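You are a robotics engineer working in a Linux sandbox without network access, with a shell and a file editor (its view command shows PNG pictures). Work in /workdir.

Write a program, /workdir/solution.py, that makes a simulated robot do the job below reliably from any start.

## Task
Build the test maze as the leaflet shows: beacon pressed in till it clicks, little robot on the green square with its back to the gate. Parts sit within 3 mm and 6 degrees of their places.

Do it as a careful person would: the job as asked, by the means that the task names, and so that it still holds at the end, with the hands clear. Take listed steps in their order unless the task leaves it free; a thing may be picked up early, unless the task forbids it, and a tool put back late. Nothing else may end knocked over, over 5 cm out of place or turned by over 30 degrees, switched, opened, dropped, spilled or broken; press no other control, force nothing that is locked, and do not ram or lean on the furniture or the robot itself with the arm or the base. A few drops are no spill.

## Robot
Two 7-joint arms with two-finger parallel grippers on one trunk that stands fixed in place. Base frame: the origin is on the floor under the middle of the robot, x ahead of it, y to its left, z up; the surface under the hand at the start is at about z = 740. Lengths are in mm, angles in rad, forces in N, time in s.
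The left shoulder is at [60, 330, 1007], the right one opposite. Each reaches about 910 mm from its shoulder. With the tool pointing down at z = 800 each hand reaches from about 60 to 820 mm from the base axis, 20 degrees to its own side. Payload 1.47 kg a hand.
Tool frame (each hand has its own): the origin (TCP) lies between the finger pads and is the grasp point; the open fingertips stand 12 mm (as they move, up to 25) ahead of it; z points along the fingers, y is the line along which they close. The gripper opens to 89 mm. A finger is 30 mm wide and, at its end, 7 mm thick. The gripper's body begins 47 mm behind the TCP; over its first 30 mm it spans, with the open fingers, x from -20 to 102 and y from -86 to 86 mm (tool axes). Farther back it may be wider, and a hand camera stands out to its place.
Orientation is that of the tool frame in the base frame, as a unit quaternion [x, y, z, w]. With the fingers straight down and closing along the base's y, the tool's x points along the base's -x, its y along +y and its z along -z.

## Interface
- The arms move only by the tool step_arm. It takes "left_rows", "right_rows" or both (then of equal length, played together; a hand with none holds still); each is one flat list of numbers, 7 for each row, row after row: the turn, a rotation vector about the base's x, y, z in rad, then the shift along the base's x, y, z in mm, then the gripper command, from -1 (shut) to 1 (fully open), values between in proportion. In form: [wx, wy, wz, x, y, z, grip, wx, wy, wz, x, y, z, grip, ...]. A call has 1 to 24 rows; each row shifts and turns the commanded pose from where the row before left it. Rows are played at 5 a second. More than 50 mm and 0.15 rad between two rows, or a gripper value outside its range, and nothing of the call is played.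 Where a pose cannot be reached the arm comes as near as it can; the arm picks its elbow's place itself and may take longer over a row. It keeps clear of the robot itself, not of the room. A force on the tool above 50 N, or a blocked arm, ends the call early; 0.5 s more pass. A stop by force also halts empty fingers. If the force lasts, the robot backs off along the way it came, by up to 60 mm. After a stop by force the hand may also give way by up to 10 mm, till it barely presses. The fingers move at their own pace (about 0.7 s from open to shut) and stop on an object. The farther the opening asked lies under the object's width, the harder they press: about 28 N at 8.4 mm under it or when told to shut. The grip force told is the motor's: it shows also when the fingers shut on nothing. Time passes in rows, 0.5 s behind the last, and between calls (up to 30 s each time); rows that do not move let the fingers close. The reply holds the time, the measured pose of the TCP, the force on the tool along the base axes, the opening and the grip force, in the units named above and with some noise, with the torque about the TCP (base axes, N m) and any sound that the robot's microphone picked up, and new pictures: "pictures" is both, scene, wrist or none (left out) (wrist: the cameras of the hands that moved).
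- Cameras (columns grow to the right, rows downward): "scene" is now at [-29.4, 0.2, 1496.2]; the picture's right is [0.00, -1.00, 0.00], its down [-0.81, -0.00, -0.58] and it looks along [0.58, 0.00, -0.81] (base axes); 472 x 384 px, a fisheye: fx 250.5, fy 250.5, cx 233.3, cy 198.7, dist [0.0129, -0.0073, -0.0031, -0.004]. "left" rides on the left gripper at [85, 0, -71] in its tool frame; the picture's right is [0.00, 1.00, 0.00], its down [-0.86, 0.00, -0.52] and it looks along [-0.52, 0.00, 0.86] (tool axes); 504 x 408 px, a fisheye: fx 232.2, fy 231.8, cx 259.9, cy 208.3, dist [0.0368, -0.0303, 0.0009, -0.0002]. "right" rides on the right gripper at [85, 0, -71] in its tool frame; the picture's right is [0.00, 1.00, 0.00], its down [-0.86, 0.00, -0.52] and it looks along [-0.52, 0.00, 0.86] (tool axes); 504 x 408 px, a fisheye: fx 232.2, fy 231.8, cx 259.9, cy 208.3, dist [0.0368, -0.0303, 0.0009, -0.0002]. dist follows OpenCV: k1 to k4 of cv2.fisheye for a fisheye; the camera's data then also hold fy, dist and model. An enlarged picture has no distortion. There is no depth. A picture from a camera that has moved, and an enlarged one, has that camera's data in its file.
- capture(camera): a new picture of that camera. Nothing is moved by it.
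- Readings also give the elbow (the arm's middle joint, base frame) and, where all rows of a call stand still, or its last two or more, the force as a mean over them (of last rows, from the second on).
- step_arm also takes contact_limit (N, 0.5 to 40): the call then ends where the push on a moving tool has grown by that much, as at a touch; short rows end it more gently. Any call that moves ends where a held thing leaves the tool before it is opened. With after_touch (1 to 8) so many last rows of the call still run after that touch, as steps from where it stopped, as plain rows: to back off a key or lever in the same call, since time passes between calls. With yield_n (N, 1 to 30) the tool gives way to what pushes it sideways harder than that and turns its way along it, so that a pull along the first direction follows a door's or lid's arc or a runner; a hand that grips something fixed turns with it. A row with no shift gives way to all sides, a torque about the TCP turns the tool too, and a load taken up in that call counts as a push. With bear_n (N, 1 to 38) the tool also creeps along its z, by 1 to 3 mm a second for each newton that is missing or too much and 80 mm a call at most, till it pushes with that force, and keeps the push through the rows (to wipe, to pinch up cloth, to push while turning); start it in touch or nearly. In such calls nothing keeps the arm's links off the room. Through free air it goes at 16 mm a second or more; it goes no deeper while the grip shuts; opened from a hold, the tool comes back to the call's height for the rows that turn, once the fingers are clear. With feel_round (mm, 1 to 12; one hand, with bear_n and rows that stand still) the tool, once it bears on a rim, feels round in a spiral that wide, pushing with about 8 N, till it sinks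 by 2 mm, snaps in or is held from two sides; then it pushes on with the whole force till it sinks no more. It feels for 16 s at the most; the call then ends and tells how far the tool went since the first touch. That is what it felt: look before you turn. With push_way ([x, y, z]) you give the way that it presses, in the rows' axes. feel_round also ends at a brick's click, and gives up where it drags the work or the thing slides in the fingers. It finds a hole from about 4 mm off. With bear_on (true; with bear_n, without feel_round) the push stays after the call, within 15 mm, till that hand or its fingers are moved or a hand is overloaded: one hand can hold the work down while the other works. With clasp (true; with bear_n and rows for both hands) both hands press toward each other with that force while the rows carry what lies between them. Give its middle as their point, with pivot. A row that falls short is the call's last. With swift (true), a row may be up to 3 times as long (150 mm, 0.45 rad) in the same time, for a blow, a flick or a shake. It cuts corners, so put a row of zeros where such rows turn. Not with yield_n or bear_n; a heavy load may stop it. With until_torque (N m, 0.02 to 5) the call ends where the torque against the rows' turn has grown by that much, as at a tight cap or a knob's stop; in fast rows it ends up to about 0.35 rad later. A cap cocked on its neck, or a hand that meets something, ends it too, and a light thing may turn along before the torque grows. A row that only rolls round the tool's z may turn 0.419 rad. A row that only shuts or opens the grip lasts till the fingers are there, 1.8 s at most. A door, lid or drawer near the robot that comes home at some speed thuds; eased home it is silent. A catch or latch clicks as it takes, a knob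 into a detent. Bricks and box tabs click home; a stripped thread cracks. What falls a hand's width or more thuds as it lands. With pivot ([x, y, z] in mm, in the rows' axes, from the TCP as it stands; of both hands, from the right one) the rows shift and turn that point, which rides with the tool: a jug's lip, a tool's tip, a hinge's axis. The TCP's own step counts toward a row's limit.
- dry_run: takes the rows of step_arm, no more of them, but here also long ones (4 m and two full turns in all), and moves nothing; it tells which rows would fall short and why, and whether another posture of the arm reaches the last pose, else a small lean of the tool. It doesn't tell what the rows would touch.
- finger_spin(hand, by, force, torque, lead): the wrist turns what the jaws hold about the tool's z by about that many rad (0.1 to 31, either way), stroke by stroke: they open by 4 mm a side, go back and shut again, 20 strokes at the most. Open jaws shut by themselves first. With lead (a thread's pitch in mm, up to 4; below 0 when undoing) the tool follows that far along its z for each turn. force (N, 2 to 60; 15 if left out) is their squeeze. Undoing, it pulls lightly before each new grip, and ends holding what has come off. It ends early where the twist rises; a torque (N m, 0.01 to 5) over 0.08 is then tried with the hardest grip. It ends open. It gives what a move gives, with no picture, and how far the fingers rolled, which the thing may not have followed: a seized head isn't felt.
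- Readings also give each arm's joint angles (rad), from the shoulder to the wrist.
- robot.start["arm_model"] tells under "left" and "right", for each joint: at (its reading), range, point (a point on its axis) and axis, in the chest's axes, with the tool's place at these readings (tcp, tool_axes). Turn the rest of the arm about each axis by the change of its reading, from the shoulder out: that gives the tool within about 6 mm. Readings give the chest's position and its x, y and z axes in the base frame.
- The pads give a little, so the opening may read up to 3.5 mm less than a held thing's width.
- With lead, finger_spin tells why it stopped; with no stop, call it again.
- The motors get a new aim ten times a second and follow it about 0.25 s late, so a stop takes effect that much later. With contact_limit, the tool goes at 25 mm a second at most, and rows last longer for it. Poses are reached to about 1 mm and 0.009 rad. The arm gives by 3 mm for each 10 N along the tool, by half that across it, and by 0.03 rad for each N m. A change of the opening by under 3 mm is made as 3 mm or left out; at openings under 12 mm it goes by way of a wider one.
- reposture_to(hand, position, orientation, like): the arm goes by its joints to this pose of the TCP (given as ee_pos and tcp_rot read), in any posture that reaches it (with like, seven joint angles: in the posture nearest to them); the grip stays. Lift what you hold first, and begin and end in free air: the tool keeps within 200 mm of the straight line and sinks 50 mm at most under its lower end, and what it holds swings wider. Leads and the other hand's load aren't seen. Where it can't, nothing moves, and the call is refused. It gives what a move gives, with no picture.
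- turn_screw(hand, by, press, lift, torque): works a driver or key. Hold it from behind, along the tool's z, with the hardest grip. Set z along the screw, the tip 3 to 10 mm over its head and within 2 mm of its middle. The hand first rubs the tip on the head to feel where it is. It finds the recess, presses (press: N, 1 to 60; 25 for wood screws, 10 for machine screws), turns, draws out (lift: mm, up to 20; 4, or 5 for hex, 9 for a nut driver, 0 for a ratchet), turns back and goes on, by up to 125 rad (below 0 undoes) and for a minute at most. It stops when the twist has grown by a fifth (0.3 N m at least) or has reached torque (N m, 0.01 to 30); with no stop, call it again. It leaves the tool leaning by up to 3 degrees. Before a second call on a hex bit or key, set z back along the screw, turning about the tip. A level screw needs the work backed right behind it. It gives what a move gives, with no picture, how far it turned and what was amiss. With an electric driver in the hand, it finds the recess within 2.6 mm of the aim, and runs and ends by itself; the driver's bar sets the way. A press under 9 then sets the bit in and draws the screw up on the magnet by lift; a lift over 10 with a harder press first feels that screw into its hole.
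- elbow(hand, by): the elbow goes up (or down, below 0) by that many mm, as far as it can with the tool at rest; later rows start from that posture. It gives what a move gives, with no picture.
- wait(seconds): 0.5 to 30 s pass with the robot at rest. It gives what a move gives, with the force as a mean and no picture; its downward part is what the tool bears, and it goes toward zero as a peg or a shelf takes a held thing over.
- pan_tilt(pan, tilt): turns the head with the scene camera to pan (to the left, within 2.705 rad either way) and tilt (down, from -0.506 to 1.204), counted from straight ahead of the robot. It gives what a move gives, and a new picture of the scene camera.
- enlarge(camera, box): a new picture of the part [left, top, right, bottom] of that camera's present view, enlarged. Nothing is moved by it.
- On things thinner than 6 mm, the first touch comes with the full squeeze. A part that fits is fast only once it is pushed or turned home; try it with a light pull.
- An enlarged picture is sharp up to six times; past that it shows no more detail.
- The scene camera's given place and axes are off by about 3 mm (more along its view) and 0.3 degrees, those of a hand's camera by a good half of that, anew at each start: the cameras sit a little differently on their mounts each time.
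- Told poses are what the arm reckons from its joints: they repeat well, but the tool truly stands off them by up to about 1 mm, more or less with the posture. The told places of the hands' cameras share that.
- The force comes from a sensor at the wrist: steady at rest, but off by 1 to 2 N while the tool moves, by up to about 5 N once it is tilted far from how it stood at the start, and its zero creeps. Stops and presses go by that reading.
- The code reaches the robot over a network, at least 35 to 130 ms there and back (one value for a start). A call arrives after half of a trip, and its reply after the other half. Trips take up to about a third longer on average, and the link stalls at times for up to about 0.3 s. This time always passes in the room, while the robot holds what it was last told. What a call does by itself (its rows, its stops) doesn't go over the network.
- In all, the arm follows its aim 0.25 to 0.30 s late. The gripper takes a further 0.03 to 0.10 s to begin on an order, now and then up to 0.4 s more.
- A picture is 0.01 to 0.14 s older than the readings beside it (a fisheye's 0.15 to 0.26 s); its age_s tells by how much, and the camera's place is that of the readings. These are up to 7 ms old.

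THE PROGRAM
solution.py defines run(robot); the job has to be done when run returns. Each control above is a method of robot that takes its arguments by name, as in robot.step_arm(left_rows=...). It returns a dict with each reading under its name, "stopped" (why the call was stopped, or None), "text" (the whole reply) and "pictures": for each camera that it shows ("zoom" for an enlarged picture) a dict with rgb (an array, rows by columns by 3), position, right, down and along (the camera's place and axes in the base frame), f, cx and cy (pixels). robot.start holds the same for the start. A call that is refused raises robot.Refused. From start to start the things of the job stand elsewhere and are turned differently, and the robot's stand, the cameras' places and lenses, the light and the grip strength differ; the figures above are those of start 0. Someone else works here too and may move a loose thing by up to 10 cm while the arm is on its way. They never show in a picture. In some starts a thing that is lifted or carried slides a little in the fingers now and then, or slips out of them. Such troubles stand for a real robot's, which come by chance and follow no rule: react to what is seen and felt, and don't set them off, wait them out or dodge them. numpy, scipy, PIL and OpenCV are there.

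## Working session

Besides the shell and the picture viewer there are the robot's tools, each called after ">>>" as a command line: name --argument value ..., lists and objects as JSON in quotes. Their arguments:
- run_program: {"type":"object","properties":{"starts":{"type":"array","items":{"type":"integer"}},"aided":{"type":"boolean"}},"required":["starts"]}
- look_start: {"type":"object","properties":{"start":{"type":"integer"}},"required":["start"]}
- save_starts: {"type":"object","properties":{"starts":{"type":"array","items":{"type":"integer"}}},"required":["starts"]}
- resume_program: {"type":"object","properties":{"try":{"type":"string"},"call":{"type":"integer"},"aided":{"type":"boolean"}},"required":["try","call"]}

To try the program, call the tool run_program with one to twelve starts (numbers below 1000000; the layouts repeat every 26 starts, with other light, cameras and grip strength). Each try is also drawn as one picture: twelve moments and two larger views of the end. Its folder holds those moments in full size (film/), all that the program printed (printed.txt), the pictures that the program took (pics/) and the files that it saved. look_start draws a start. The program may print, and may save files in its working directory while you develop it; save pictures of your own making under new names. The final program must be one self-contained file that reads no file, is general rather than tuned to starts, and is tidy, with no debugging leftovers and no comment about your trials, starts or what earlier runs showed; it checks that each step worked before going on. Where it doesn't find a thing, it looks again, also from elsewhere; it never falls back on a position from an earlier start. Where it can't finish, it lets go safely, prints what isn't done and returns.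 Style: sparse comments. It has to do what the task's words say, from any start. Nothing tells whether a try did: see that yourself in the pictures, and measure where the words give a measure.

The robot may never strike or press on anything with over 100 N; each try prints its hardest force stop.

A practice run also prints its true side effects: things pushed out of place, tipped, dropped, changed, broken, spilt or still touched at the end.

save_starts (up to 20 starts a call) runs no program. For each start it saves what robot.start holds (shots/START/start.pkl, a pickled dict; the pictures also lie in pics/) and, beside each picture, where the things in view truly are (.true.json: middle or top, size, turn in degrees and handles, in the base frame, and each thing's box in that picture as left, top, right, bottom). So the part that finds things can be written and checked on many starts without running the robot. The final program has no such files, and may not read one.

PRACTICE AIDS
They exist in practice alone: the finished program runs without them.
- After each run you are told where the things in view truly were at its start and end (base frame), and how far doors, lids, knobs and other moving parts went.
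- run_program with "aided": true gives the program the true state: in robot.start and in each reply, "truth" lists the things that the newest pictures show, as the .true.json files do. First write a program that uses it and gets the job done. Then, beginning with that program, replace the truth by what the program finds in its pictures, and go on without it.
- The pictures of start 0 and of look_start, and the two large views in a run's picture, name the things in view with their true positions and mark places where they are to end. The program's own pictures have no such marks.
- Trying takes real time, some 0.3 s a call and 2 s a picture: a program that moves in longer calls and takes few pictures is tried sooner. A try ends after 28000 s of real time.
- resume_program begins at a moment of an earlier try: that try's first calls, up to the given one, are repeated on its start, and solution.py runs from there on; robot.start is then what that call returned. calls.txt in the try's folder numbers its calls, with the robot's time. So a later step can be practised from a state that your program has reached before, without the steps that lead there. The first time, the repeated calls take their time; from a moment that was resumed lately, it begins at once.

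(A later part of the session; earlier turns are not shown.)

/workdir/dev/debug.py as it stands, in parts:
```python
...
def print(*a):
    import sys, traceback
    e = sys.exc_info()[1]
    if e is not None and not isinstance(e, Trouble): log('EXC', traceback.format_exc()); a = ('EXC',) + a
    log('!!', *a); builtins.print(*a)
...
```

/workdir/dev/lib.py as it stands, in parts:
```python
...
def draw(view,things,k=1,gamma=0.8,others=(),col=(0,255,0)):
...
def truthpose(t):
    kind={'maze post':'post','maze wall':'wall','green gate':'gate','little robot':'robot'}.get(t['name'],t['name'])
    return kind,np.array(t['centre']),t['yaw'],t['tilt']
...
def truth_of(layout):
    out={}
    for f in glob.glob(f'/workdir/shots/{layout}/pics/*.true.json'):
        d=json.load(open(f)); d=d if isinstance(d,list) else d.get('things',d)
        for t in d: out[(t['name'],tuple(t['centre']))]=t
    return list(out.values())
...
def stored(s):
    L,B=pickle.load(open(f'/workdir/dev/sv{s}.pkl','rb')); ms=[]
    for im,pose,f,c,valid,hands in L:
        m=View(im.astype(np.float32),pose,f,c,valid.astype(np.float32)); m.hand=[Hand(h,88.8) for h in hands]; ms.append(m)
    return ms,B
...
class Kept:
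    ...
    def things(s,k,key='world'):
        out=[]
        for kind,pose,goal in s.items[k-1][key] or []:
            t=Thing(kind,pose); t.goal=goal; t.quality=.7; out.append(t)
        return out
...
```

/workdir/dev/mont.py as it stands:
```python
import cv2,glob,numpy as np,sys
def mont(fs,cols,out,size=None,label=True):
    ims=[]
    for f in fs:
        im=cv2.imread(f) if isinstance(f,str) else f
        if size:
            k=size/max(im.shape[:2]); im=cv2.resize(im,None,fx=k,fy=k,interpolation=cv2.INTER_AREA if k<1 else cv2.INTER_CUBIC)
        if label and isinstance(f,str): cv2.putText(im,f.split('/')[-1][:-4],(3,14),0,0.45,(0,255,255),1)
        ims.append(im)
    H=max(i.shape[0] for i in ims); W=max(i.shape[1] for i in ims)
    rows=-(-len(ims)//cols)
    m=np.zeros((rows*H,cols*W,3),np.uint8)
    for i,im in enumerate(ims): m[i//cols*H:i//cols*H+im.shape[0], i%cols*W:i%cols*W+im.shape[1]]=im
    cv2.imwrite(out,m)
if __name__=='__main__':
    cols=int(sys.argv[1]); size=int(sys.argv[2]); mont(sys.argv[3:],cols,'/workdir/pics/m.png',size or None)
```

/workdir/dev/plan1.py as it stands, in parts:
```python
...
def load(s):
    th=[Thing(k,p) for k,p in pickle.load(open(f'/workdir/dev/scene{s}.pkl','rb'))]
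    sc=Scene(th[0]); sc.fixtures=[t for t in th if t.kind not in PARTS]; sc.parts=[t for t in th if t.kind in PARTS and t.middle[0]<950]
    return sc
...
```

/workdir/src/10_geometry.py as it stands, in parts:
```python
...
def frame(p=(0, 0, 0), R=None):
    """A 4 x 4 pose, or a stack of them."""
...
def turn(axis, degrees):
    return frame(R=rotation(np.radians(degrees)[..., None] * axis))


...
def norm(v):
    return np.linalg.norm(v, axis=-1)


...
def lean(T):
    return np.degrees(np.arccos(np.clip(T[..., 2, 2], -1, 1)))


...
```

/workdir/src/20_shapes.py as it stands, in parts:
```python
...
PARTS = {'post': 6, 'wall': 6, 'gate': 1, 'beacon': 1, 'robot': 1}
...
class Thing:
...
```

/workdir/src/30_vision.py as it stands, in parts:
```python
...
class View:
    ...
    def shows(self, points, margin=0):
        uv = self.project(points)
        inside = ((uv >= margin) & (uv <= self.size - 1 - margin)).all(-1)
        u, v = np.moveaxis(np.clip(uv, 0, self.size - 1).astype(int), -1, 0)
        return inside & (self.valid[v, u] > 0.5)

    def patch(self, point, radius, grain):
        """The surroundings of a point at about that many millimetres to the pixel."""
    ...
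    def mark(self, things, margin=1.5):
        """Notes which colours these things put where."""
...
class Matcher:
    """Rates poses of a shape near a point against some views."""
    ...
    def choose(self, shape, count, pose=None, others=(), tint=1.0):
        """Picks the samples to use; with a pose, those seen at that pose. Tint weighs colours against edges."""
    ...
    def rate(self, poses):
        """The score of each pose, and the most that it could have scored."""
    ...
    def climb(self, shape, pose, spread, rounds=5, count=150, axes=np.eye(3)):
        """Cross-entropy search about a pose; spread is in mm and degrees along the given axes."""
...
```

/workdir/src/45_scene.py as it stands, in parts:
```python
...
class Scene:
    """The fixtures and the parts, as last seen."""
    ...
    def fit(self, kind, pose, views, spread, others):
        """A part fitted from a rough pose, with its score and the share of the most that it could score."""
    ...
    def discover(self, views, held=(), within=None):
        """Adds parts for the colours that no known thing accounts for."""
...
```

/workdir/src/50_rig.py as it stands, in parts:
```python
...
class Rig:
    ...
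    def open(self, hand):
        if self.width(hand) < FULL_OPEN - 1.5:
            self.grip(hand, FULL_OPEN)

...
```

```bash
cd /workdir; sed -n 341,700p src/70_job.py; cat dev/debug.py dev/wrap.py dev/mk.sh
```

```text
            rig.grip(hand, move.width + 2 * gap)
            raise
        self.doubt |= self.scene.on_board(part)
        self.scene.parts.remove(part)
        self.load = move
        move.grasp = move.grasp @ frame(offset * (1, 0, 1))
        self.rise(hand, 6)
        return True

    def come_near(self, hand, tool):
        """Lowers the open hand toward a pose as far as it stays well clear of everything."""
        boxes, halves = hand_boxes(FULL_OPEN)
        swept = [np.concatenate(pair) for pair in zip((boxes, halves), boxes_of((span(16), span(45), (-50, 25))))]
        up = way_up(tool)
        poses = shifted(tool, up * np.arange(10, (self.rig.aims[hand] - tool)[2, 3], 5)[:, None] / up[2])
        free = clearance(poses[:, None] @ swept[0], swept[1], self.scene.things(), 10, 110 * up) > 7
        if free.any() and self.descend(hand, poses[free.argmax()]) > 1:
            raise Trouble('the hand met something')

    def let_go(self):
        """Opens the fingers as far as there is room, and rises. Gives the part as it was left."""
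        move, part, rig = self.load, self.held()[0], self.rig
        (gap,), _ = self.planner.room(rig.tool(move.hand)[None], move.width, self.scene.things(), RELEASE_GAPS)
        self.load = None
        rig.grip(move.hand, move.width + 2 * max(gap, RELEASE_GAPS[-1][0]))
        log('  release', gap, rig.width(move.hand))
        self.scene.parts.append(part)
        self.rise(move.hand, 8)
        rig.open(move.hand)
        return part

    def set_down(self):
        """Lowers the load onto the table, if its spot is still free."""
        move, scene = self.load, self.scene
        spot = Thing(move.kind, move.target).middle
        self.inspect(move.hand, spot, 90)
        known = self.measure_load()
        tool = move.target @ move.grasp
        free = min(part_clearance(move.kind, move.target[None], scene.parts)[0],
                   clearance((tool @ self.body(move.hand)[0])[None], self.body(move.hand)[1], scene.parts)[0]) > 3
        if not free or (self.descend(move.hand, shifted(tool, 8 * Z), 5) > 2 and known):
            self.planner.taken.append(spot)
            raise Trouble(f'something is in the way of the {move.kind}')
        self.measure_load()
        self.descend(move.hand, shifted(move.target @ move.grasp, -5 * Z), 3, 1)

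    def put(self):
        move, hand, self.reviewed = self.load, self.load.hand, False
        self.carry(move.target @ move.grasp)
        if move.goal is None:
            self.set_down()
            self.inspect(hand, self.let_go().middle, 90)
        else:
            clicks = self.rig.clicks
            self.insert()
            if move.kind == 'beacon':
                self.clicked = self.rig.clicks > clicks or self.bear_down(hand, 25)
            self.presses[spot_of(move.goal)] = 0
            self.check_place(hand, self.let_go(), move.goal)

    def unload(self):
        self.rise(self.load.hand)
        self.load = self.planner.unloading(self.load, self.held()[0].pose, self.scene.things())
        self.put()

    # ------------------------------------------------------------ fitting parts in

    def aim(self):
        """Holds the load just over its place, by what the hand's camera shows of both."""
        move, rig = self.load, self.rig
        for _ in range(5):
            wide = rig.look(move.hand, around((self.scene.board.pose @ move.goal)[:3, 3] + 15 * Z, 130, 20))
            close = self.measure_load()
            if close is None:
                raise Trouble(f'the {move.kind} does not show well in the hand')
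            self.sight_board([wide, close])
            keep('aim', [wide], None, [self.scene.board] + self.held(), (), self.scene)
            seated = self.scene.board.pose @ move.goal @ move.grasp
            if not np.isfinite(self.planner.room(seated[None], move.width, self.scene.things(), RELEASE_GAPS)[1][0]):
                raise Trouble(f'the {move.kind} sits badly in the hand')
            pose = shifted(seated, (ENTRY[move.kind] + 5) * Z)
            log(' aim', (pose - rig.aims[move.hand])[:3, 3], np.degrees(difference(pose, rig.aims[move.hand])[1]))
            if apart(pose, rig.aims[move.hand]) < 3:
                self.settle(move.hand, pose)
                return
            if (pose - rig.aims[move.hand])[2, 3] > 0:
                self.settle(move.hand, pose, pace=5)
            elif self.descend(move.hand, pose) > 2:
                rig.shift(move.hand, 10 * Z)
        raise Trouble(f'the {move.kind} could not be held over its place')

    def proud(self):
        """How far the load stands above its place."""
        return (self.held()[0].pose - self.scene.board.pose @ self.load.goal)[2, 3]

    def lower(self, limit):
        """Lowers the load straight into its place, until it bears."""
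        hand = self.load.hand
        stopped = self.push(hand, shifted(self.rig.aims[hand], -(self.proud() + 3 + limit / 2) * Z), limit=limit, pace=2)
        log(' seat', limit, (self.held()[0].pose - self.scene.board.pose @ self.load.goal)[:3, 3], self.rig.force(hand), stopped)

    def plug_in(self, bias):
        """Puts a peg into its hole, feeling for the hole if it lands on the rim. Says whether it is in."""
        hand = self.load.hand
        if bias:
            self.rig.shift(hand, 2.5 * bias * unit(np.cross(self.rig.tool(hand)[:3, 1], Z)))
        self.lower(9)
        if self.proud() > 4:
            self.rig.rest(hand, 2, bear_n=12, feel_round=4, push_way=[0, 0, -1])
            self.check_load()
            self.measure_load()
            log(' felt', (self.held()[0].pose - self.scene.board.pose @ self.load.goal)[:3, 3])
        return self.proud() < 4

    def slot_in(self, bias):
        """Dips one end of a wall into its groove, then levels the other into its own. Says whether it is in."""
        move = self.load
        top = self.scene.board.pose @ move.goal @ frame(HEIGHT * Z)
        end = 1 if (abs(apply(move.goal, PITCH / 2 * X[None])[0, :2]) < (PITCH, 1.5 * PITCH)).all() else -1
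        way = [top @ frame((bias + shift * end, 0, z)) @ turn(Y, dip * end) @ move.grasp for shift, z, dip in DIP]
        self.push(move.hand, *way, limit=9, pace=1.5)
        self.measure_load()
        log(' dip', bias, end, (self.held()[0].pose - top)[:3, 3], lean(self.held()[0].pose), self.rig.force(move.hand))
        if self.proud() > HEIGHT - 3 or lean(self.held()[0].pose) > 3:
            return False
        for limit in (8, 13):
            if self.proud() > 2:
                self.lower(limit)
        return self.proud() < HEIGHT - 8

    def insert(self):
        """Brings the load into its place, and tries anew where it catches."""
        move = self.load
        for bias in (0, 1.5, -1.5, 0):
            self.aim()
            if move.kind == 'robot':
                self.lower(3)
                done = self.proud() < 2.5
            else:
                done = self.plug_in(bias) if ENTRY[move.kind] == PEG else self.slot_in(bias)
            if done:
                return
            self.doubt |= self.proud() < ENTRY[move.kind] - 3
            self.rig.shift(move.hand, (ENTRY[move.kind] + 5 - self.proud()) * Z, pace=3)
            self.check_load()
        raise Trouble(f'the {move.kind} does not go in')

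    def check_place(self, hand, part, goal):
        """Notes a part as placed if the hand's camera shows it there."""
        wide = self.rig.look(hand, around(part.middle, 130, 20))
        close = self.rig.look(hand, around(part.middle, part.shape.radius + 15, part.shape.radius))
        self.sight_board([wide, close])
        keep('placed', [close], None, [Thing(part.kind, self.scene.board.pose @ goal)], (), self.scene)
        if self.scene.seated(part, goal, [close]):
            part.goal, part.pose = goal, self.scene.board.pose @ goal
        else:
            part.goal = None
            self.scene.update(wide, part.middle, 90)

    def standing_in(self, kind, goal):
        """The part that stands in a place, home or not, if there is one."""
        place = self.scene.board.pose @ goal
        for part in self.scene.parts:
            if part.kind == kind and misfit(kind, part.pose, place)[1] < 8:
                offset = part.middle - apply(place, part.shape.middle[None])[0]
                if norm(offset[:2]) < 4 and -3 < offset[2] < max(ENTRY[kind] - 2, 3):
                    return part
        return None

    def is_home(self, part):
        return part.goal is not None and (part.kind != 'beacon' or self.clicked)

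    def press_home(self, kind, goal):
        """Looks at a part that stands in its place and, unless it is home, presses on it with the shut fingers."""
        rig, planner, part = self.rig, self.planner, self.standing_in(kind, goal)
        self.presses[spot_of(goal)] += 1
        place, others = self.scene.board.pose @ goal, self.scene.things(part)
        top = part.shape.corners[:, 2].max() * Z
        yaws, tilts = combinations(range(0, 360, 30), (0, -10, 10, -20, 20)).T
        tools = place @ pointing_down(top, yaws) @ turn(Y, tilts) @ frame(-fingertip(0) * Z)
        costs = np.array([planner.reach(hand, tools, others, 70)[1] for hand in HANDS]) + (tilts / 12) ** 2
        costs += planner.room(tools, 0, others, RELEASE_GAPS)[1]
        if not np.isfinite(costs).any():
            raise Trouble(f'the {kind} cannot be pressed')
        k, i = np.unravel_index(costs.argmin(), costs.shape)
        hand = HANDS[k]
        self.travel(hand, planner.hover(hand, tools[i], FULL_OPEN))
        rig.grip(hand, FULL_OPEN)
        self.check_place(hand, part, goal)
        part = self.standing_in(kind, goal)
        if part and self.is_home(part):
            self.presses[spot_of(goal)] = 0
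        if part is None or self.is_home(part) or kind == 'robot':
            return
        tool = self.scene.board.pose @ goal @ inverse(place) @ tools[i]
        rig.grip(hand, 0)
        self.descend(hand, shifted(tool, (max((part.pose - place)[2, 3], 0) + 6) * Z))
        self.push(hand, shifted(tool, -10 * Z), limit=6, pace=1.5)
        if kind == 'beacon':
            self.clicked |= self.bear_down(hand, 35)
        else:
            self.bear_down(hand, 12)
        log(' press', (rig.tool(hand) - tool)[:3, 3], rig.force(hand), self.clicked)
        self.rise(hand)
        rig.open(hand)
        self.check_place(hand, part, goal)

    # ------------------------------------------------------------ the order of work

    def open_places(self, step):
        kind, goals = step
        return [goal for goal in goals if spot_of(goal) not in [spot_of(part.goal) for part in self.scene.placed(kind)]]

    def aside(self, part):
        others = self.scene.things(part)
        picks, rests = self.planner.picks(part, others), STANDING[part.kind] + LYING[part.kind]
        return self.planner.set_asides(part.kind, picks, others, rests)[:1]

    def choose(self, step):
        """The part to move next for a step, and how."""
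        scene, kind = self.scene, step[0]
        strays = [part for part in scene.loose() if scene.on_board(part)]
        for part in strays:
            moves = self.aside(part) if part.kind != kind else []
            if moves:
                return part, moves
        parts = sorted(scene.loose(kind), key=lambda part: -part.middle[1])
        for group in ([part for part in parts if part in strays], parts):
            plans = []
            for stops, part in itertools.product((0, 2), group):
                others, rank = scene.things(part), parts.index(part)
                places = [scene.board.pose @ goal for goal in self.open_places(step)]
                free = part_clearance(kind, np.array(places), [p for p in scene.loose() if p is not part], sweep=80 * Z) > 2
                places = list(itertools.compress(places, free))
                if places:
                    moves, cost = self.planner.route(part, places[min(rank, len(places) - 1)], others, stops)
                    if moves:
                        moves[-1].goal = inverse(scene.board.pose) @ moves[-1].target
                        plans.append((cost + 3 * (rank >= len(places)), part, moves))
                        if plans[-1][0] < GOOD_MOVE + stops * EXTRA_MOVE:
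                            break
            if plans:
                return min(plans, key=lambda plan: plan[0])[1:]
        for part in sorted(scene.loose(), key=lambda p: min([norm(p.middle - q.middle) for q in parts if q is not p] + [999])):
            if any(0 < norm(part.middle - other.middle) < 150 for other in parts):
                moves = self.aside(part)
                if moves:
                    return part, moves
        if parts:
            self.unsure_of = RNG.choice(parts + strays).middle
        raise Trouble(f'no way was found to bring a {kind}')

    def unfinished(self):
        """The kind and the place of a part that stands in its place but isn't known to be home."""
        for kind, goals in self.steps:
            for goal in goals:
                part = self.standing_in(kind, goal)
                if part and not self.is_home(part) and self.presses[spot_of(goal)] < 2:
                    return kind, goal
        return None

    def advance(self):
        """Does the next thing that is due. Says whether there was any."""
        if self.load:
            self.unload()
        elif not self.surveyed:
            self.survey()
        elif self.unsure_of is not None:
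            point, self.unsure_of = self.unsure_of, None
            self.look_round(point)
            self.surveyed = not self.scene.lacking()
        elif self.doubt:
            self.review()
        elif self.unfinished():
            self.press_home(*self.unfinished())
        elif any(map(self.open_places, self.steps)):
            step = next(filter(self.open_places, self.steps))
            if not self.scene.loose(step[0]):
                self.surveyed = False
                raise Trouble(f'a {step[0]} is not to be seen')
            part, moves = self.choose(step)
            log('MOVE', part, round(lean(part.pose)), [(m.hand, int(m.width), int(m.swing), round(float(m.cost), 1)) for m in moves], self.rig.now['clock'])
            if self.take(part, moves[0]):
                self.put()
        elif not self.reviewed:
            self.review()
        else:
            return False
        return True

    def build(self):
        best, setbacks = 0, 0
        for _ in range(MOST_MOVES):
            try:
                if not self.advance():
                    return
            except Exception as trouble:
                print(f'{str(trouble).capitalize()}.')
                setbacks += 1
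                self.doubt = True
                self.surveyed &= setbacks % 4 > 0
            if self.scene and len(self.scene.placed()) > best:
                best, setbacks = len(self.scene.placed()), 0
            if setbacks > MOST_SETBACKS:
                return

    def leave(self):
        """Sets down what is still held, takes the hands away and tells what isn't done."""
        if self.scene is None:
            print('Nothing is built.')
            return
        for action in (self.unload, self.drop_low):
            if self.load:
                    action()
        for hand in HANDS:
            with contextlib.suppress(Trouble, self.Refused):
                self.park(hand)
        missing = [f'{len(self.open_places(step))} x {step[0]}' for step in self.steps if self.open_places(step)]
        if missing:
            print('Not in place: ' + ', '.join(missing) + '.')
        if not self.clicked:
            print('The beacon was not heard to click.')

    def drop_low(self):
        hand, part = self.load.hand, self.held()[0]
        self.descend(hand, shifted(self.rig.aims[hand], (self.scene.table - lowest(part.kind, part.pose)) * Z), 3, 2)
        self.let_go()


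def run(robot):
    job = Job(robot)
    job.build()
    job.leave()


np.set_printoptions(precision=2, suppress=True, linewidth=200)
KEPT = []
MOST_SETBACKS = 5
import builtins
def log(*a):
    with open('debug.txt', 'a') as f: builtins.print(*a, file=f)
def print(*a):
    import sys, traceback
    e = sys.exc_info()[1]
    if e is not None and not isinstance(e, Trouble): log('EXC', traceback.format_exc()); a = ('EXC',) + a
    log('!!', *a); builtins.print(*a)
_look = Rig.look
def _tagged(self, camera, points):
    view = _look(self, camera, points)
    view.tag = (CALLS[0], camera, self.gains[camera].copy(), self.tool(camera) if camera in HANDS else None, self.width(camera) if camera in HANDS else None)
    return view
Rig.look = _tagged
CALLS = [0]
def keep(name, views, scene=None, extra=(), before=(), world=None, draw=True, **more):
    things = (scene.things() if scene else []) + list(extra)
    flat = lambda ts: [(t.kind, t.pose, t.goal) for t in ts]
    KEPT.append(dict(name=name, views=[(getattr(v, 'tag', None), v.pose, v.focal, v.centre) for v in views], extra=flat(extra), before=flat(before),
                     world=flat((world or scene).things()) if (world or scene) else None, call=CALLS[0], **more))
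    if not draw: return
    for j, view in enumerate(views):
        im = np.clip(view.image ** 0.7 * 255, 0, 255).astype(np.uint8)[:, :, ::-1].copy()
        for t in things:
            e = t.shape.edges[outline(t.shape.edges, apply(inverse(t.pose), view.eye[None]))[0]]
            e = e[in_sight(t.shape, t.pose, e[:, :3], view, [o for o in things if o is not t])]
            for u, v in view.project(apply(t.pose, e[:, :3])):
                cv2.circle(im, (int(round(u * 8)), int(round(v * 8))), 6, (0, 255, 0), -1, cv2.LINE_AA, 3)
        cv2.imwrite('k%03d_%s%s.jpg' % (len(KEPT), name, j or ''), im)
    log('   [k%03d %s c%d]' % (len(KEPT), name, CALLS[0]))


_run = run
def run(robot):
    import pickle, time
    calls = []
    class Logged:
        start = robot.start
        Refused = robot.Refused
        def __getattr__(self, name):
            def f(**kw):
                CALLS[0] = len(calls)
                try:
                    r = getattr(robot, name)(**kw)
                except robot.Refused as e:
                    calls.append((name, kw, str(e))); raise
                calls.append((name, kw, slim(r)))
                for line in r['text'].split('\n'):
                    if name != 'enlarge' and 'every row' not in line and not line.startswith(('clock', 'left', 'right', 'chest', 'head')) and 'as was asked' not in line:
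                        log('      >>', line[:150])
                return r
            return f
    def slim(r):
        r = dict(r)
        r['pictures'] = {c: {k: v for k, v in p.items() if k != 'rgb'} for c, p in (r.get('pictures') or {}).items()}
        return r
    calls.append(('start', {}, slim(robot.start)))
    t = time.time(); c = time.process_time()
    try:
        _run(Logged())
    except Exception:
        import traceback; log(traceback.format_exc()); print(traceback.format_exc()[-350:])
    finally:
        pickle.dump(calls, open('log.pkl', 'wb'))
        pickle.dump(KEPT, open('kept.pkl', 'wb'))
        print('real %.0f cpu %.0f calls %d clock %.0f' % (time.time() - t, time.process_time() - c, len(calls), [l[2] for l in calls if isinstance(l[2], dict) and 'clock' in l[2]][-1]['clock']))
#!/bin/sh
cd /workdir && cat src/*.py dev/debug.py $1 dev/wrap.py > solution.py && python3 -m pyflakes solution.py 2>/dev/null | head; python3 -c "import ast;ast.parse(open('/workdir/solution.py').read())"
```

```bash
cd /workdir; cat dev/seat.py; echo ------; cat /tmp/b.py; echo -----; cat dev/lib.py; echo ----; cat dev/detect.py; cat /tmp/det.txt
```

```text
exec(open('/workdir/dev/lib.py').read())
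import random
random.seed(1)
ns={}
def features(sc,kind,place,views,others):
    shape=SHAPES[kind]
    middle=apply(place,shape.middle[None])[0]
    views=[p for p in (v.patch(middle,shape.radius+45,0.2) for v in views) if p]
    for v in views:
        v.known[:]=0
    matcher=Matcher(views,middle,shape.radius+45,0.5)
    pose=matcher.choose(shape,250,place,others,tint=0.2).climb(shape,place,(0.7,0.7,2,1,1,1))
    fits=[refine(shape,start,views,others,place,(1,1,1,1.5,1.5,2),reach=1.0) for start in (place,pose)]
    pose,share=fits[int(fits[1][1]>fits[0][1]+0.05)]
    off,turned=misfit(kind,pose,place)
    matcher.choose(shape,250,pose,others,tint=0); e,em=matcher.rate(pose[None])
    matcher.choose(shape,250,pose,others,tint=1); a,am=matcher.rate(pose[None])
    col=(a-e)/(am-em+1e-6)
    # per-colour agreement
    per={}
    for (view,maps),(spots,areas,_,_) in zip(matcher.layers,matcher.samples):
        if len(spots):
            uv=view.project(apply(pose,spots[:,:3])); val=sample(maps,uv[None]+1)[0] if False else maps[np.clip(uv[:,1]+1.5,0,maps.shape[0]-1).astype(int),np.clip(uv[:,0]+1.5,0,maps.shape[1]-1).astype(int),spots[:,7].astype(int)]
            for c in np.unique(spots[:,7]): 
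                m=spots[:,7]==c; per.setdefault(int(c),[]).append(((val[m]*areas[m]).sum(),areas[m].sum()))
    per={c:sum(x[0] for x in l)/sum(x[1] for x in l) for c,l in per.items()}
    rivals=shifted(pose,np.arange(4,41,1.0)[:,None]*Z)
    r,rm=matcher.rate(rivals)
    return dict(share=share,off=off,turned=turned,edge=(e/em)[0],col=col[0],per=per,all=(a/am)[0],rival=(r/am).max(),most=am[0],emost=em[0])
out=[]
for d in sorted(glob.glob('/workdir/runs/02[56]_*')):
    if d.endswith('78'): continue
    K=Kept(d); job_steps=None
    for k,it in enumerate(K.items,1):
        if it['name'] not in('placed','review'): continue
        views=[K.view(k,j) for j in range(len(it['views']))]; sc=K.scene(k)
        truth=[truthpose(x) for x in K.R.log[it['call']][2].get('truth') or []]
        cases=[]
        if it['name']=='placed':
            kind,place,_=it['extra'][0]; me=min([p for p in sc.parts if p.kind==kind],key=lambda p:norm(p.pose[:3,3]-place[:3,3]))
            todo=[(kind,place,me)]
        else:
            todo=[(p.kind,p.pose,p) for p in sc.placed()]
            todo=[t for t in todo if t[0] not in('post','wall') or random.random()<0.3]
            for kind,goals in steps_of(WALLS):
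                for g in goals:
                    pl=sc.board.pose@g
                    if not any(norm(p.pose[:3,3]-pl[:3,3])<20 for p in sc.parts) and random.random()<0.5: cases.append(('absent',kind,pl,None))
        for kind,place,me in todo:
            cases.append(('pos',kind,place,me))
            if kind=='robot': cases.append(('flip',kind,place@frame((-13.4,0,0))@turn(Z,180),me))
            elif random.random()<0.6: h=random.choice([4,6,9] if kind in('post','beacon') else [4,6,10,15,25]); cases.append(('up%d'%h,kind,shifted(place,-h*Z),me))
        for label,kind,place,me in cases:
            f=features(sc,kind,place,views,sc.things(me)); f.update(label=label,kind=kind,run=d[-11:],k=k,name=it['name']); out.append(f)
pickle.dump(out,open('/tmp/seat.pkl','wb')); print(len(out))
------
import pickle,numpy as np,collections
np.set_printoptions(precision=2,suppress=True,linewidth=200)
D=pickle.load(open('/tmp/seat.pkl','rb'))
old=lambda f:f['share']>0.45 and f['off']<2.5 and f['turned']<4.5
for kind in ('post','wall','gate','beacon','robot'):
    P=[f for f in D if f['kind']==kind and f['label']=='pos' and old(f)]
    print(kind,len(P),'of',len([f for f in D if f['kind']==kind and f['label']=='pos']))
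    for key in ('share','edge','col','all','most'): print('   ',key,np.percentile([f[key] for f in P],[0,2,10,50]))
    print('    all-rival',np.percentile([f['all']-f['rival'] for f in P],[0,2,10,50]))
    N=[f for f in D if f['kind']==kind and f['label']!='pos']
    print('   negatives',len(N),'accepted',sum(map(old,N)))
    for f in N:
        if old(f): print('      N',f['label'],f['run'],f['k'],f['name'],*['%s %.2f'%(k,f[k]) for k in ('share','edge','col','all','rival','most')],{c:round(float(v),1) for c,v in f['per'].items()})
    for f in sorted(P,key=lambda f:f['all'])[:5]: print('      P',f['label'],f['run'],f['k'],f['name'],*['%s %.2f'%(k,f[k]) for k in ('share','edge','col','all','rival','most')],{c:round(float(v),1) for c,v in f['per'].items()})
-----
import glob,sys,json,pickle,time,os
sys.path.insert(0,'/workdir/dev')
exec(''.join(open(f).read() for f in sorted(glob.glob('/workdir/src/*.py'))))
from mont import mont
np.set_printoptions(precision=2,suppress=True,linewidth=170)
def loadpic(f):
    d=json.load(open(f[:-4]+'.json'))
    d={k:(np.array(v) if isinstance(v,list) else v) for k,v in d.items()}
    d['rgb']=cv2.imread(f)[:,:,::-1].copy()
    return d
def asview(p,gain=(1.12,1,0.95)):
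    R=Rotation.from_matrix(np.array([p['right'],p['down'],p['along']]).T).as_matrix()
    return View((p['rgb']/255*np.array(gain)).astype(np.float32),frame(p['position'],R),p['f'],(p['cx'],p['cy']))
def draw(view,things,k=1,gamma=0.8,others=(),col=(0,255,0)):
    im=np.clip(view.image**gamma*255,0,255).astype(np.uint8)[:,:,::-1]
    im=cv2.resize(im,None,fx=k,fy=k,interpolation=cv2.INTER_CUBIC if k>1 else cv2.INTER_AREA).copy()
    for t in things:
        e=t.shape.edges[outline(t.shape.edges,apply(inverse(t.pose),view.eye[None]))[0]]
        e=e[in_sight(t.shape,t.pose,e[:,:3],view,others)]
        for u,v in (view.project(apply(t.pose,e[:,:3]))+0.5)*k-0.5:
            cv2.circle(im,(int(round(u*8)),int(round(v*8))),8 if k>=1.5 else 4,col,-1,cv2.LINE_AA,3)
    return im
def truthpose(t):
    kind={'maze post':'post','maze wall':'wall','green gate':'gate','little robot':'robot'}.get(t['name'],t['name'])
    return kind,np.array(t['centre']),t['yaw'],t['tilt']
class Replay:
    """Plays a logged run back; raises StopIteration-like error at divergence."""
    class Refused(Exception): pass
    class Diverged(BaseException): pass
    def __init__(s,d,strict=True):
        s.d=d; s.log=pickle.load(open(d+'/log.pkl','rb')); s.i=0; s.strict=strict
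        nums=sorted({int(os.path.basename(f).split('_')[0]) for f in glob.glob(d+'/pics/*.png')})
        s.num=dict(zip([i for i,l in enumerate(s.log) if isinstance(l[2],dict) and l[2]['pictures']],nums))
        s.start=s.reply(0)
    def reply(s,i):
        r=s.log[i][2]
        if isinstance(r,str): raise s.Refused(r)
        r=dict(r); r['pictures']={c:dict(p,rgb=cv2.imread(f'{s.d}/pics/{s.num[i]:03d}_{c}.png')[:,:,::-1].copy()) for c,p in r['pictures'].items()}
        return r
    def __getattr__(s,name):
        def f(**kw):
            s.i+=1
            if s.i>=len(s.log) or s.log[s.i][0]!=name: raise s.Diverged(f'call {s.i}: {name}')
            return s.reply(s.i)
        return f
def truth_of(layout):
    out={}
    for f in glob.glob(f'/workdir/shots/{layout}/pics/*.true.json'):
        d=json.load(open(f)); d=d if isinstance(d,list) else d.get('things',d)
        for t in d: out[(t['name'],tuple(t['centre']))]=t
    return list(out.values())
def survey_views(d):
    R=Replay(d); rig=Rig(R); out={'scene':[],'left':[],'right':[]}; done=set()
    while R.i+1<len(R.log):
        name,kw,_=R.log[R.i+1]
        if name=='enlarge':
            cam=kw['camera']
            if cam in HANDS and cam not in done: rig.calibrate(cam); done.add(cam); continue
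            out[cam].append(rig.look(cam,np.zeros((1,3))))
        elif name=='pan_tilt': rig.aim_head(0,0)
        else: rig.call(name,**kw)
    s=int(d.split('start')[1])%26
    ph=[t for t in truth_of(s) if 'holder' in t['name']][0]; c=ph['centre']
    B=frame((c[0]+15,c[1]-300,755) if ph['name']=='post holder' else (c[0],c[1]+300,755))
    return out,B,s
SURVEYS=['/workdir/runs/010_start0']+sorted(glob.glob('/workdir/runs/011_*'))
def stored(s):
    L,B=pickle.load(open(f'/workdir/dev/sv{s}.pkl','rb')); ms=[]
    for im,pose,f,c,valid,hands in L:
        m=View(im.astype(np.float32),pose,f,c,valid.astype(np.float32)); m.hand=[Hand(h,88.8) for h in hands]; ms.append(m)
    return ms,B
PAL=np.array([(200,200,200),(0,0,255),(0,200,0),(0,255,255),(0,128,255),(255,80,0),(30,70,120)],np.float32)
def classes(v):
    e=np.maximum(v.evidence()[...,:DARK],0); return np.clip(e@PAL,0,255).astype(np.uint8)
class Kept:
    def __init__(s,d):
        s.d=d if d.startswith('/') else glob.glob('/workdir/runs/'+d+'*')[0]; s.items=pickle.load(open(s.d+'/kept.pkl','rb')); s.R=Replay(s.d)
    def view(s,k,j=0):
        tag,pose,f,c=s.items[k-1]['views'][j]; call,cam,gain,tool,width=tag
        v=View(s.R.reply(call)['pictures']['zoom']['rgb']*(gain/np.float32(255)),pose,f,c)
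        v.hand=[Hand(tool,width)] if tool is not None else []; v.tool=tool; v.width=width
        return v
    def things(s,k,key='world'):
        out=[]
        for kind,pose,goal in s.items[k-1][key] or []:
            t=Thing(kind,pose); t.goal=goal; t.quality=.7; out.append(t)
        return out
    def scene(s,k):
        th=s.things(k); sc=Scene(th[0]); sc.fixtures=[t for t in th if t.kind not in PARTS]; sc.parts=[t for t in th if t.kind in PARTS]
        return sc
def bgr(v,g=0.8): return np.clip(v.image**g*255,0,255).astype(np.uint8)[:,:,::-1].copy()
def log(*a): pass
def keep(*a,**k): pass
def replay_survey(d):
    """The five survey mosaics of a run, with the job."""
    global keep
    got=[]
    def keep(name,views,*a,**k): got.append(views)
    job=Job(Replay('/workdir/runs/'+d)); job.survey(job.find_board()); return job,got[0]
----
exec(open('/workdir/dev/lib.py').read())
for s in map(int,sys.argv[1:]):
    ms,B=stored(s); t=time.time()
    sc=Scene(Thing('board',B)); sc.find_edges(ms[0]); sc.find_fixtures(ms); t1=time.time()-t
    sc.discover(ms)
    print(s,'t %.1f %.1f'%(t1,time.time()-t),sc.limits[1],[(f.kind[:4],*(f.pose[:2,3]-B[:2,3]).round().tolist(),round(float(heading(f.pose)),1)) for f in sc.fixtures[1:]])
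    left=list(sc.parts); errs=[]
    for tr in truth_of(s):
        kind,c,yaw,tilt=truthpose(tr)
        if kind not in PARTS: continue
        near=[p for p in left if p.kind==kind and norm(p.middle-c)<15]
        if not near: print('   MISSING',kind,c,yaw,tilt); continue
        p=min(near,key=lambda p:norm(p.middle-c)); left.remove(p)
        e=p.middle-c; dl=lean(p.pose)-tilt
        errs.append(e)
        if norm(e)>3 or abs(dl)>3 or p.quality<.5: print('   off',kind,c,e.round(1),'lean',lean(p.pose).round(1),tilt,'q %.2f'%p.quality)
    for p in left: print('   EXTRA',p,lean(p.pose).round(),'q %.2f'%p.quality)
    pickle.dump([(t.kind,t.pose) for t in sc.things()],open(f'/workdir/dev/scene{s}.pkl','wb'))
    if len(sys.argv)==2:
        cv2.imwrite('/workdir/pics/a.png',draw(ms[0],sc.things()))
        cv2.imwrite('/workdir/pics/b.png',np.hstack([draw(m,sc.things()) for m in ms[1:]]))
0 t 2.2 12.4 [-638  619] [('leaf', 191.0, 120.0, -3.1), ('wall', -1.0, -301.0, 0.1), ('post', -16.0, 300.0, -0.0)]
   EXTRA wall at [361, -325, 759] 3.0 q 0.67
1 t 2.2 11.9 [-628  634] [('leaf', 176.0, 26.0, 3.2), ('wall', -1.0, -299.0, 0.0), ('post', -16.0, 300.0, 0.0)]
2 t 1.8 15.1 [-641  630] [('leaf', 192.0, 58.0, -0.5), ('wall', -2.0, -301.0, -0.1), ('post', -16.0, 300.0, 0.0)]
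3 t 2.0 12.5 [-592  633] [('leaf', 174.0, 30.0, -1.7), ('wall', -2.0, -301.0, 0.0), ('post', -16.0, 300.0, -0.0)]
   off wall [ 416. -232.  758.] [ 1.6 -5.3 11.7] lean 41.7 0 q 0.48
4 t 2.1 13.3 [-633  589] [('leaf', 196.0, -0.0, 0.1), ('wall', -1.0, -300.0, 0.3), ('post', -16.0, 300.0, 0.0)]
   off post [778. 123. 763.] [-1.1 -0.1 -0. ] lean 0.0 0 q 0.47
   EXTRA beacon at [777, 50, 752] 90.0 q 0.71
5 t 1.9 13.8 [-636  637] [('leaf', 196.0, 16.0, 1.8), ('wall', -1.0, -301.0, 0.0), ('post', -16.0, 300.0, -0.0)]
   off robot [567. 479. 766.] [  2.8 -12.2   0.1] lean 0.0 0 q 0.44
6 t 2.0 12.2 [-538  640] [('leaf', 178.0, 45.0, -1.1), ('wall', -1.0, -300.0, 0.1), ('post', -16.0, 300.0, -0.0)]
7 t 2.1 14.5 [-588  648] [('leaf', 198.0, 69.0, -0.1), ('wall', -1.0, -300.0, 0.0), ('post', -16.0, 300.0, -0.0)]
8 t 2.0 12.8 [-636  633] [('leaf', 196.0, -0.0, 0.0), ('wall', -1.0, -300.0, 0.1), ('post', -16.0, 300.0, -0.0)]
9 t 1.9 11.4 [-634  592] [('leaf', 170.0, 43.0, -0.3), ('wall', -2.0, -300.0, 0.1), ('post', -16.0, 300.0, -0.0)]
   MISSING post [376. 324. 763.] 68.0 0
   off post [396.  21. 763.] [-11.4   3.9   0.3] lean 5.4 0 q 0.57
   EXTRA post at [360, 321, 763] 12.0 q 0.53
10 t 1.9 11.8 [-629  638] [('leaf', 199.0, 3.0, 1.2), ('wall', -2.0, -300.0, 0.1), ('post', -16.0, 300.0, -0.0)]
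   off post [623. 206. 766.] [-1.1  0.3 -3. ] lean 0.0 0 q 0.67
11 t 1.8 12.9 [-638  540] [('leaf', 190.0, -22.0, 3.5), ('wall', -1.0, -300.0, -0.1), ('post', -16.0, 300.0, 0.0)]
   off wall [ 374. -202.  758.] [-6.2  0.8  0.3] lean 30.1 0 q 0.51
12 t 1.7 11.4 [-592  627] [('leaf', 192.0, 46.0, -2.3), ('wall', -1.0, -301.0, 0.1), ('post', -16.0, 300.0, -0.0)]
   off robot [326. 179. 766.] [-9.7 -5.7 -0. ] lean 0.0 0 q 0.46
```

```bash
cd /workdir; export OMP_NUM_THREADS=1; cat > /tmp/c.py <<'EOF'
exec(open('/workdir/dev/lib.py').read())
rows=[]
for s,c in ((3,(416,-232,758)),(11,(374,-202,758)),(9,(396,21,763)),(9,(376,324,763)),(5,(567,479,766)),(12,(326,179,766))):
    ms,B=stored(s); th=[Thing(k,p) for k,p in pickle.load(open(f'/workdir/dev/scene{s}.pkl','rb'))]
    row=[]
    for m in ms:
        p=m.patch(np.array(c,float),60,0.3)
        if p is None or not m.shows(np.array([c],float))[0]: row.append(np.zeros((220,220,3),np.uint8)); continue
        row.append(cv2.resize(draw(p,[t for t in th if t.kind in PARTS and norm(t.middle-c)<60],k=2),(220,220)))
    rows.append(np.hstack(row))
cv2.imwrite('/workdir/pics/a.png',np.vstack(rows))
EOF
python3 /tmp/c.py
```

```text
(no output)
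```

View /workdir/pics/a.png

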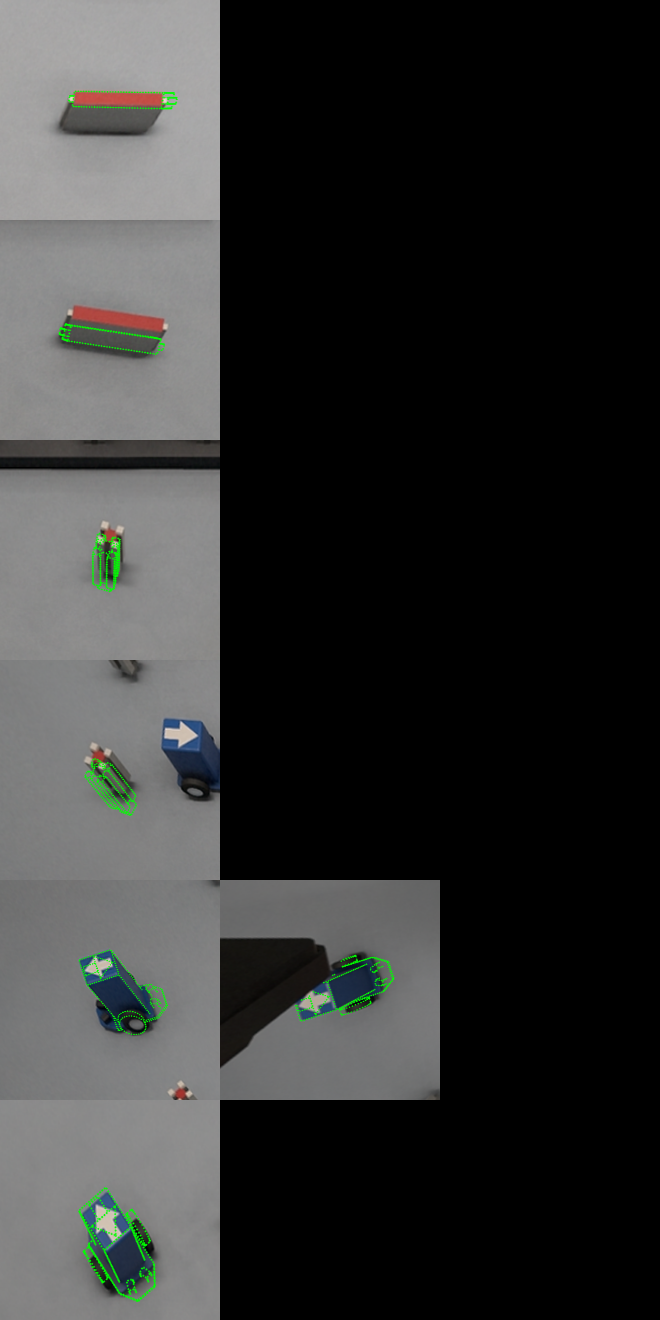

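```bash
cd /workdir; export OMP_NUM_THREADS=1; cat > /tmp/c.py <<'EOF'
exec(open('/workdir/dev/lib.py').read())
for s,c in ((3,(416,-232,758)),(11,(374,-202,758)),(9,(396,21,763)),(9,(376,324,763)),(5,(567,479,766)),(12,(326,179,766))):
    ms,B=stored(s); th=[Thing(k,p) for k,p in pickle.load(open(f'/workdir/dev/scene{s}.pkl','rb'))]
    me=min([t for t in th if t.kind in PARTS],key=lambda t:norm(t.middle-c))
    sc=Scene(th[0]); sc.fixtures=[t for t in th if t.kind not in PARTS]; sc.parts=[t for t in th if t.kind in PARTS and t is not me]
    for m in ms: m.known[:]=0; m.mark(sc.things()+m.hand,2.5)
    tr=min(truth_of(s),key=lambda t:norm(np.array(t['centre'])-c)); kind,cc,yaw,tilt=truthpose(tr)
    mt=Matcher(ms,np.array(c,float),95,1.6).choose(me.shape,110)
    print(s,kind,yaw,'found score',mt.rate(me.pose[None])[0])
    for y in (0,90,180,270):
        pose=frame(cc)@turn(Z,yaw+y)@frame(-me.shape.middle)
        p=sc.fit(kind,pose,ms,(1.5,1.5,2,4,4,4),sc.things())
        print('   ',y,mt.rate(pose[None])[0],mt.rate(mt.climb(me.shape,pose,(3,3,2,4,4,8),5,120)[None])[0],'fit q %.2f score %.0f'%(p.quality,p.score),p.middle-cc,lean(p.pose).round())
    for rep in range(4):
        sc.parts=[t for t in th if t.kind in PARTS and t is not me]
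        f=sc.discover(ms,within=lambda p:norm((p-c)[:2])<40)
        print('    redo',[(p.kind,(p.middle-cc).round().tolist(),round(float(lean(p.pose))),round(float(p.quality),2),round(p.score)) for p in f])
EOF
python3 /tmp/c.py
```

```text
3 wall -91.0 found score [2287.02]
    0 [1898.] [2214.38] fit q 0.56 score 1763 [-1.19  0.15 -0.04] 0.0
    90 [-1985.8] [-1192.54] fit q -0.19 score -1357 [-7.91  3.03 -0.02] 0.0
    180 [1759.11] [2106.99] fit q 0.56 score 1763 [-1.19  0.15 -0.04] 0.0
    270 [-1744.91] [-988.64] fit q -0.19 score -1529 [ 4.84 -3.28  0.04] 0.0
    redo [('wall', [-3.0, 0.0, 0.0], 31, 0.47, 2186)]
    redo [('wall', [-7.0, 1.0, 0.0], 31, 0.48, 2180)]
    redo [('wall', [6.0, -6.0, 12.0], 44, 0.46, 2370)]
    redo [('wall', [13.0, -5.0, 11.0], 40, 0.49, 2282), ('wall', [-1.0, 0.0, 0.0], 2, 0.48, 861)]
11 wall -99.0 found score [-1765.73]
    0 [2196.54] [2285.98] fit q 0.62 score 1990 [-0.79  0.07  0.42] 0.0
    90 [-2146.58] [-1570.26] fit q -0.20 score -1560 [-5.34 -0.44  0.04] 0.0
    180 [1697.29] [2185.24] fit q 0.62 score 1989 [-0.79  0.09  0.42] 0.0
    270 [-2005.18] [-1547.37] fit q -0.25 score -2143 [ 5.01 -3.04  0.01] 0.0
    redo [('wall', [-1.0, 0.0, 0.0], 0, 0.62, 2000)]
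    redo [('wall', [-1.0, 0.0, 0.0], 0, 0.63, 1996)]
    redo [('wall', [-1.0, 0.0, 0.0], 0, 0.62, 1993)]
    redo [('wall', [-1.0, 0.0, 0.0], 0, 0.62, 1990)]
9 post -17.0 found score [-228.26]
    0 [709.81] [848.85] fit q 0.69 score 849 [-1.27  0.31 -0.02] 0.0
    90 [758.51] [858.32] fit q 0.69 score 849 [-1.27  0.31 -0.02] 0.0
    180 [802.41] [934.25] fit q 0.69 score 849 [-1.27  0.31 -0.02] 0.0
    270 [563.74] [710.28] fit q 0.69 score 849 [-1.27  0.31 -0.02] 0.0
    redo [('post', [-1.0, 0.0, -0.0], 0, 0.68, 832)]
    redo [('post', [-1.0, 0.0, -0.0], 0, 0.68, 845)]
    redo [('post', [-9.0, 3.0, 0.0], 1, 0.68, 825)]
    redo [('post', [-2.0, -1.0, -0.0], 0, 0.38, 386)]
9 post 68.0 found score [-660.59]
    0 [1038.61] [1068.25] fit q 0.65 score 964 [-1.13 -0.07  0.14] 0.0
    90 [805.54] [1011.27] fit q 0.65 score 964 [-1.14 -0.08  0.17] 0.0
    180 [888.4] [1047.99] fit q 0.65 score 968 [-1.15 -0.08  0.17] 0.0
    270 [789.23] [886.87] fit q 0.66 score 968 [-1.15 -0.08  0.17] 0.0
    redo [('post', [-1.0, -0.0, 0.0], 0, 0.66, 995)]
    redo [('post', [-1.0, -0.0, 0.0], 0, 0.66, 998)]
    redo [('post', [-1.0, -0.0, 0.0], 0, 0.67, 1020)]
    redo [('post', [-1.0, -0.0, 0.0], 0, 0.65, 969)]
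5 robot 18.0 found score [1850.76]
    0 [4292.11] [6062.64] fit q 0.29 score 2607 [ 7.99 -5.07 -0.06] 0.0
    90 [6716.1] [7288.09] fit q 0.70 score 5779 [-1.12  0.52  0.1 ] 0.0
    180 [1728.84] [4035.53] fit q 0.31 score 2878 [-2.37 -7.53  0.07] 0.0
    270 [3769.26] [5384.37] fit q 0.30 score 2887 [ 1.08 -6.98  0.24] 0.0
    redo [('robot', [-1.0, 1.0, 0.0], 0, 0.7, 5783)]
    redo [('robot', [-1.0, 1.0, 0.0], 0, 0.7, 5787)]
    redo [('robot', [-1.0, 1.0, 0.0], 0, 0.7, 5793)]
    redo [('robot', [3.0, -12.0, 0.0], 0, 0.44, 3995)]
12 robot -53.0 found score [1595.34]
    0 [736.26] [3415.56] fit q 0.36 score 1392 [-2.09 -4.55 -0.  ] 0.0
    90 [2640.96] [3912.97] fit q 0.72 score 2965 [-1.12  0.8  -0.07] 0.0
    180 [261.79] [2413.38] fit q 0.24 score 826 [-5.54  1.47  0.01] 0.0
    270 [2435.35] [3189.12] fit q 0.36 score 1664 [-3.34 -1.41 -0.01] 0.0
    redo [('robot', [-1.0, 1.0, -0.0], 0, 0.72, 2972)]
    redo [('robot', [-14.0, -8.0, 8.0], 38, 0.43, 1668)]
    redo [('robot', [-1.0, 1.0, -0.0], 0, 0.72, 2996)]
    redo [('robot', [-1.0, 1.0, -0.0], 0, 0.72, 2999)]
```

```bash
cd /workdir; export OMP_NUM_THREADS=1; cat > /tmp/c.py <<'EOF'
import glob,cv2,numpy as np
rows=[]
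for d in sorted(glob.glob('/workdir/shots/*'),key=lambda d:int(d.split('/')[-1])):
    r=[int(d.split('/')[-1])]
    for c in ('scene','left','right'):
        f=glob.glob(d+'/pics/*_%s.png'%c)
        im=cv2.imread(f[0]); h,w=im.shape[:2]
        r.append(int(np.median(im[h//4:3*h//4,w//6:5*w//6].mean(2))))
    rows.append(r)
rows=np.array(rows); print(len(rows))
for k in (1,2,3): print(np.percentile(rows[:,k],[0,2,5,10,25,50,75,90,95,100]))
o=rows[np.argsort(rows[:,1:].min(1))]; print(o[:10].tolist()); o=rows[np.argsort(-rows[:,1:].max(1))]; print(o[:6].tolist())
EOF
python3 /tmp/c.py; cat dev/ed.py; ls runs | tail -20
```

```text
74
[  1.    41.3   47.6   54.2   98.   114.   126.75 137.7  145.7  172.  ]
[  0.    30.92  46.8   57.9   94.25 111.   123.25 140.   148.85 167.  ]
[  1.    32.    51.9   64.9  103.25 119.5  132.75 148.1  150.35 161.  ]
[[78, 1, 0, 1], [2608, 44, 30, 32], [7808, 39, 32, 32], [7811, 45, 39, 54], [7833, 52, 56, 48], [2603, 49, 57, 67], [5227, 53, 51, 64], [7801, 57, 53, 59], [6, 53, 68, 67], [5201, 59, 63, 57]]
[[2704, 172, 98, 138], [5233, 130, 167, 116], [5200, 132, 119, 161], [5206, 105, 160, 120], [7, 155, 159, 141], [7838, 147, 140, 157]]
def sub(p,*pairs):
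    p='/workdir/src/'+p if not p.startswith('/') else p
    s=open(p).read()
    for a,b in pairs:
        assert s.count(a)==1,(p,a,s.count(a))
        s=s.replace(a,b)
    open(p,'w').write(s)
def between(p,a,b,new):
    p='/workdir/src/'+p if not p.startswith('/') else p
    s=open(p).read(); i=s.index(a); j=s.index(b,i) if b else len(s)
    open(p,'w').write(s[:i]+new+s[j:])
024_start52
024_start53
024_start54
024_start55
024_start56
024_start57
025_start58
025_start59
025_start60
025_start61
025_start62
025_start63
025_start64
026_start78
026_start80
026_start81
026_start84
026_start86
026_start88
026_start89
```

```bash
cd /workdir; export OMP_NUM_THREADS=1; cat > /tmp/c.py <<'EOF'
import glob,cv2,numpy as np
fs=sorted(glob.glob('/workdir/runs/026_start78/pics/*.png')); print(len(fs),fs[:14])
ims=[]
for f in [fs[2],fs[3],fs[5],fs[6],fs[7],fs[10]]:
    im=cv2.imread(f).astype(np.float32); print(f,im.shape,im.mean((0,1)),np.percentile(im,[50,90,99,100]))
    im=cv2.GaussianBlur(im,(0,0),1.5)
    ims.append(cv2.resize(np.clip(im*40,0,255).astype(np.uint8),(480,400)))
cv2.imwrite('/workdir/pics/a.png',np.vstack([np.hstack(ims[:3]),np.hstack(ims[3:])]))
EOF
python3 /tmp/c.py
```

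```text
57 ['/workdir/runs/026_start78/pics/000_left.png', '/workdir/runs/026_start78/pics/000_right.png', '/workdir/runs/026_start78/pics/000_scene.png', '/workdir/runs/026_start78/pics/003_scene.png', '/workdir/runs/026_start78/pics/004_zoom.png', '/workdir/runs/026_start78/pics/005_zoom.png', '/workdir/runs/026_start78/pics/006_zoom.png', '/workdir/runs/026_start78/pics/007_zoom.png', '/workdir/runs/026_start78/pics/008_zoom.png', '/workdir/runs/026_start78/pics/009_zoom.png', '/workdir/runs/026_start78/pics/010_zoom.png', '/workdir/runs/026_start78/pics/011_zoom.png', '/workdir/runs/026_start78/pics/014_scene.png', '/workdir/runs/026_start78/pics/015_zoom.png']
/workdir/runs/026_start78/pics/000_scene.png (384, 472, 3) [1.2718816 1.8548343 2.2562015] [ 2.  4.  7. 67.]
/workdir/runs/026_start78/pics/003_scene.png (384, 472, 3) [1.1505506 1.7323335 2.0886464] [ 2.  3.  5. 17.]
/workdir/runs/026_start78/pics/005_zoom.png (472, 472, 3) [0.84225076 1.1604828  1.393197  ] [1. 2. 4. 7.]
/workdir/runs/026_start78/pics/006_zoom.png (472, 472, 3) [0.831496  0.8947142 1.0111992] [1. 2. 3. 9.]
/workdir/runs/026_start78/pics/007_zoom.png (472, 472, 3) [0.9259731 1.1433766 1.2794186] [1. 2. 4. 9.]
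/workdir/runs/026_start78/pics/010_zoom.png (472, 472, 3) [0.7246526 1.1132802 1.4134543] [1. 3. 5. 8.]
```

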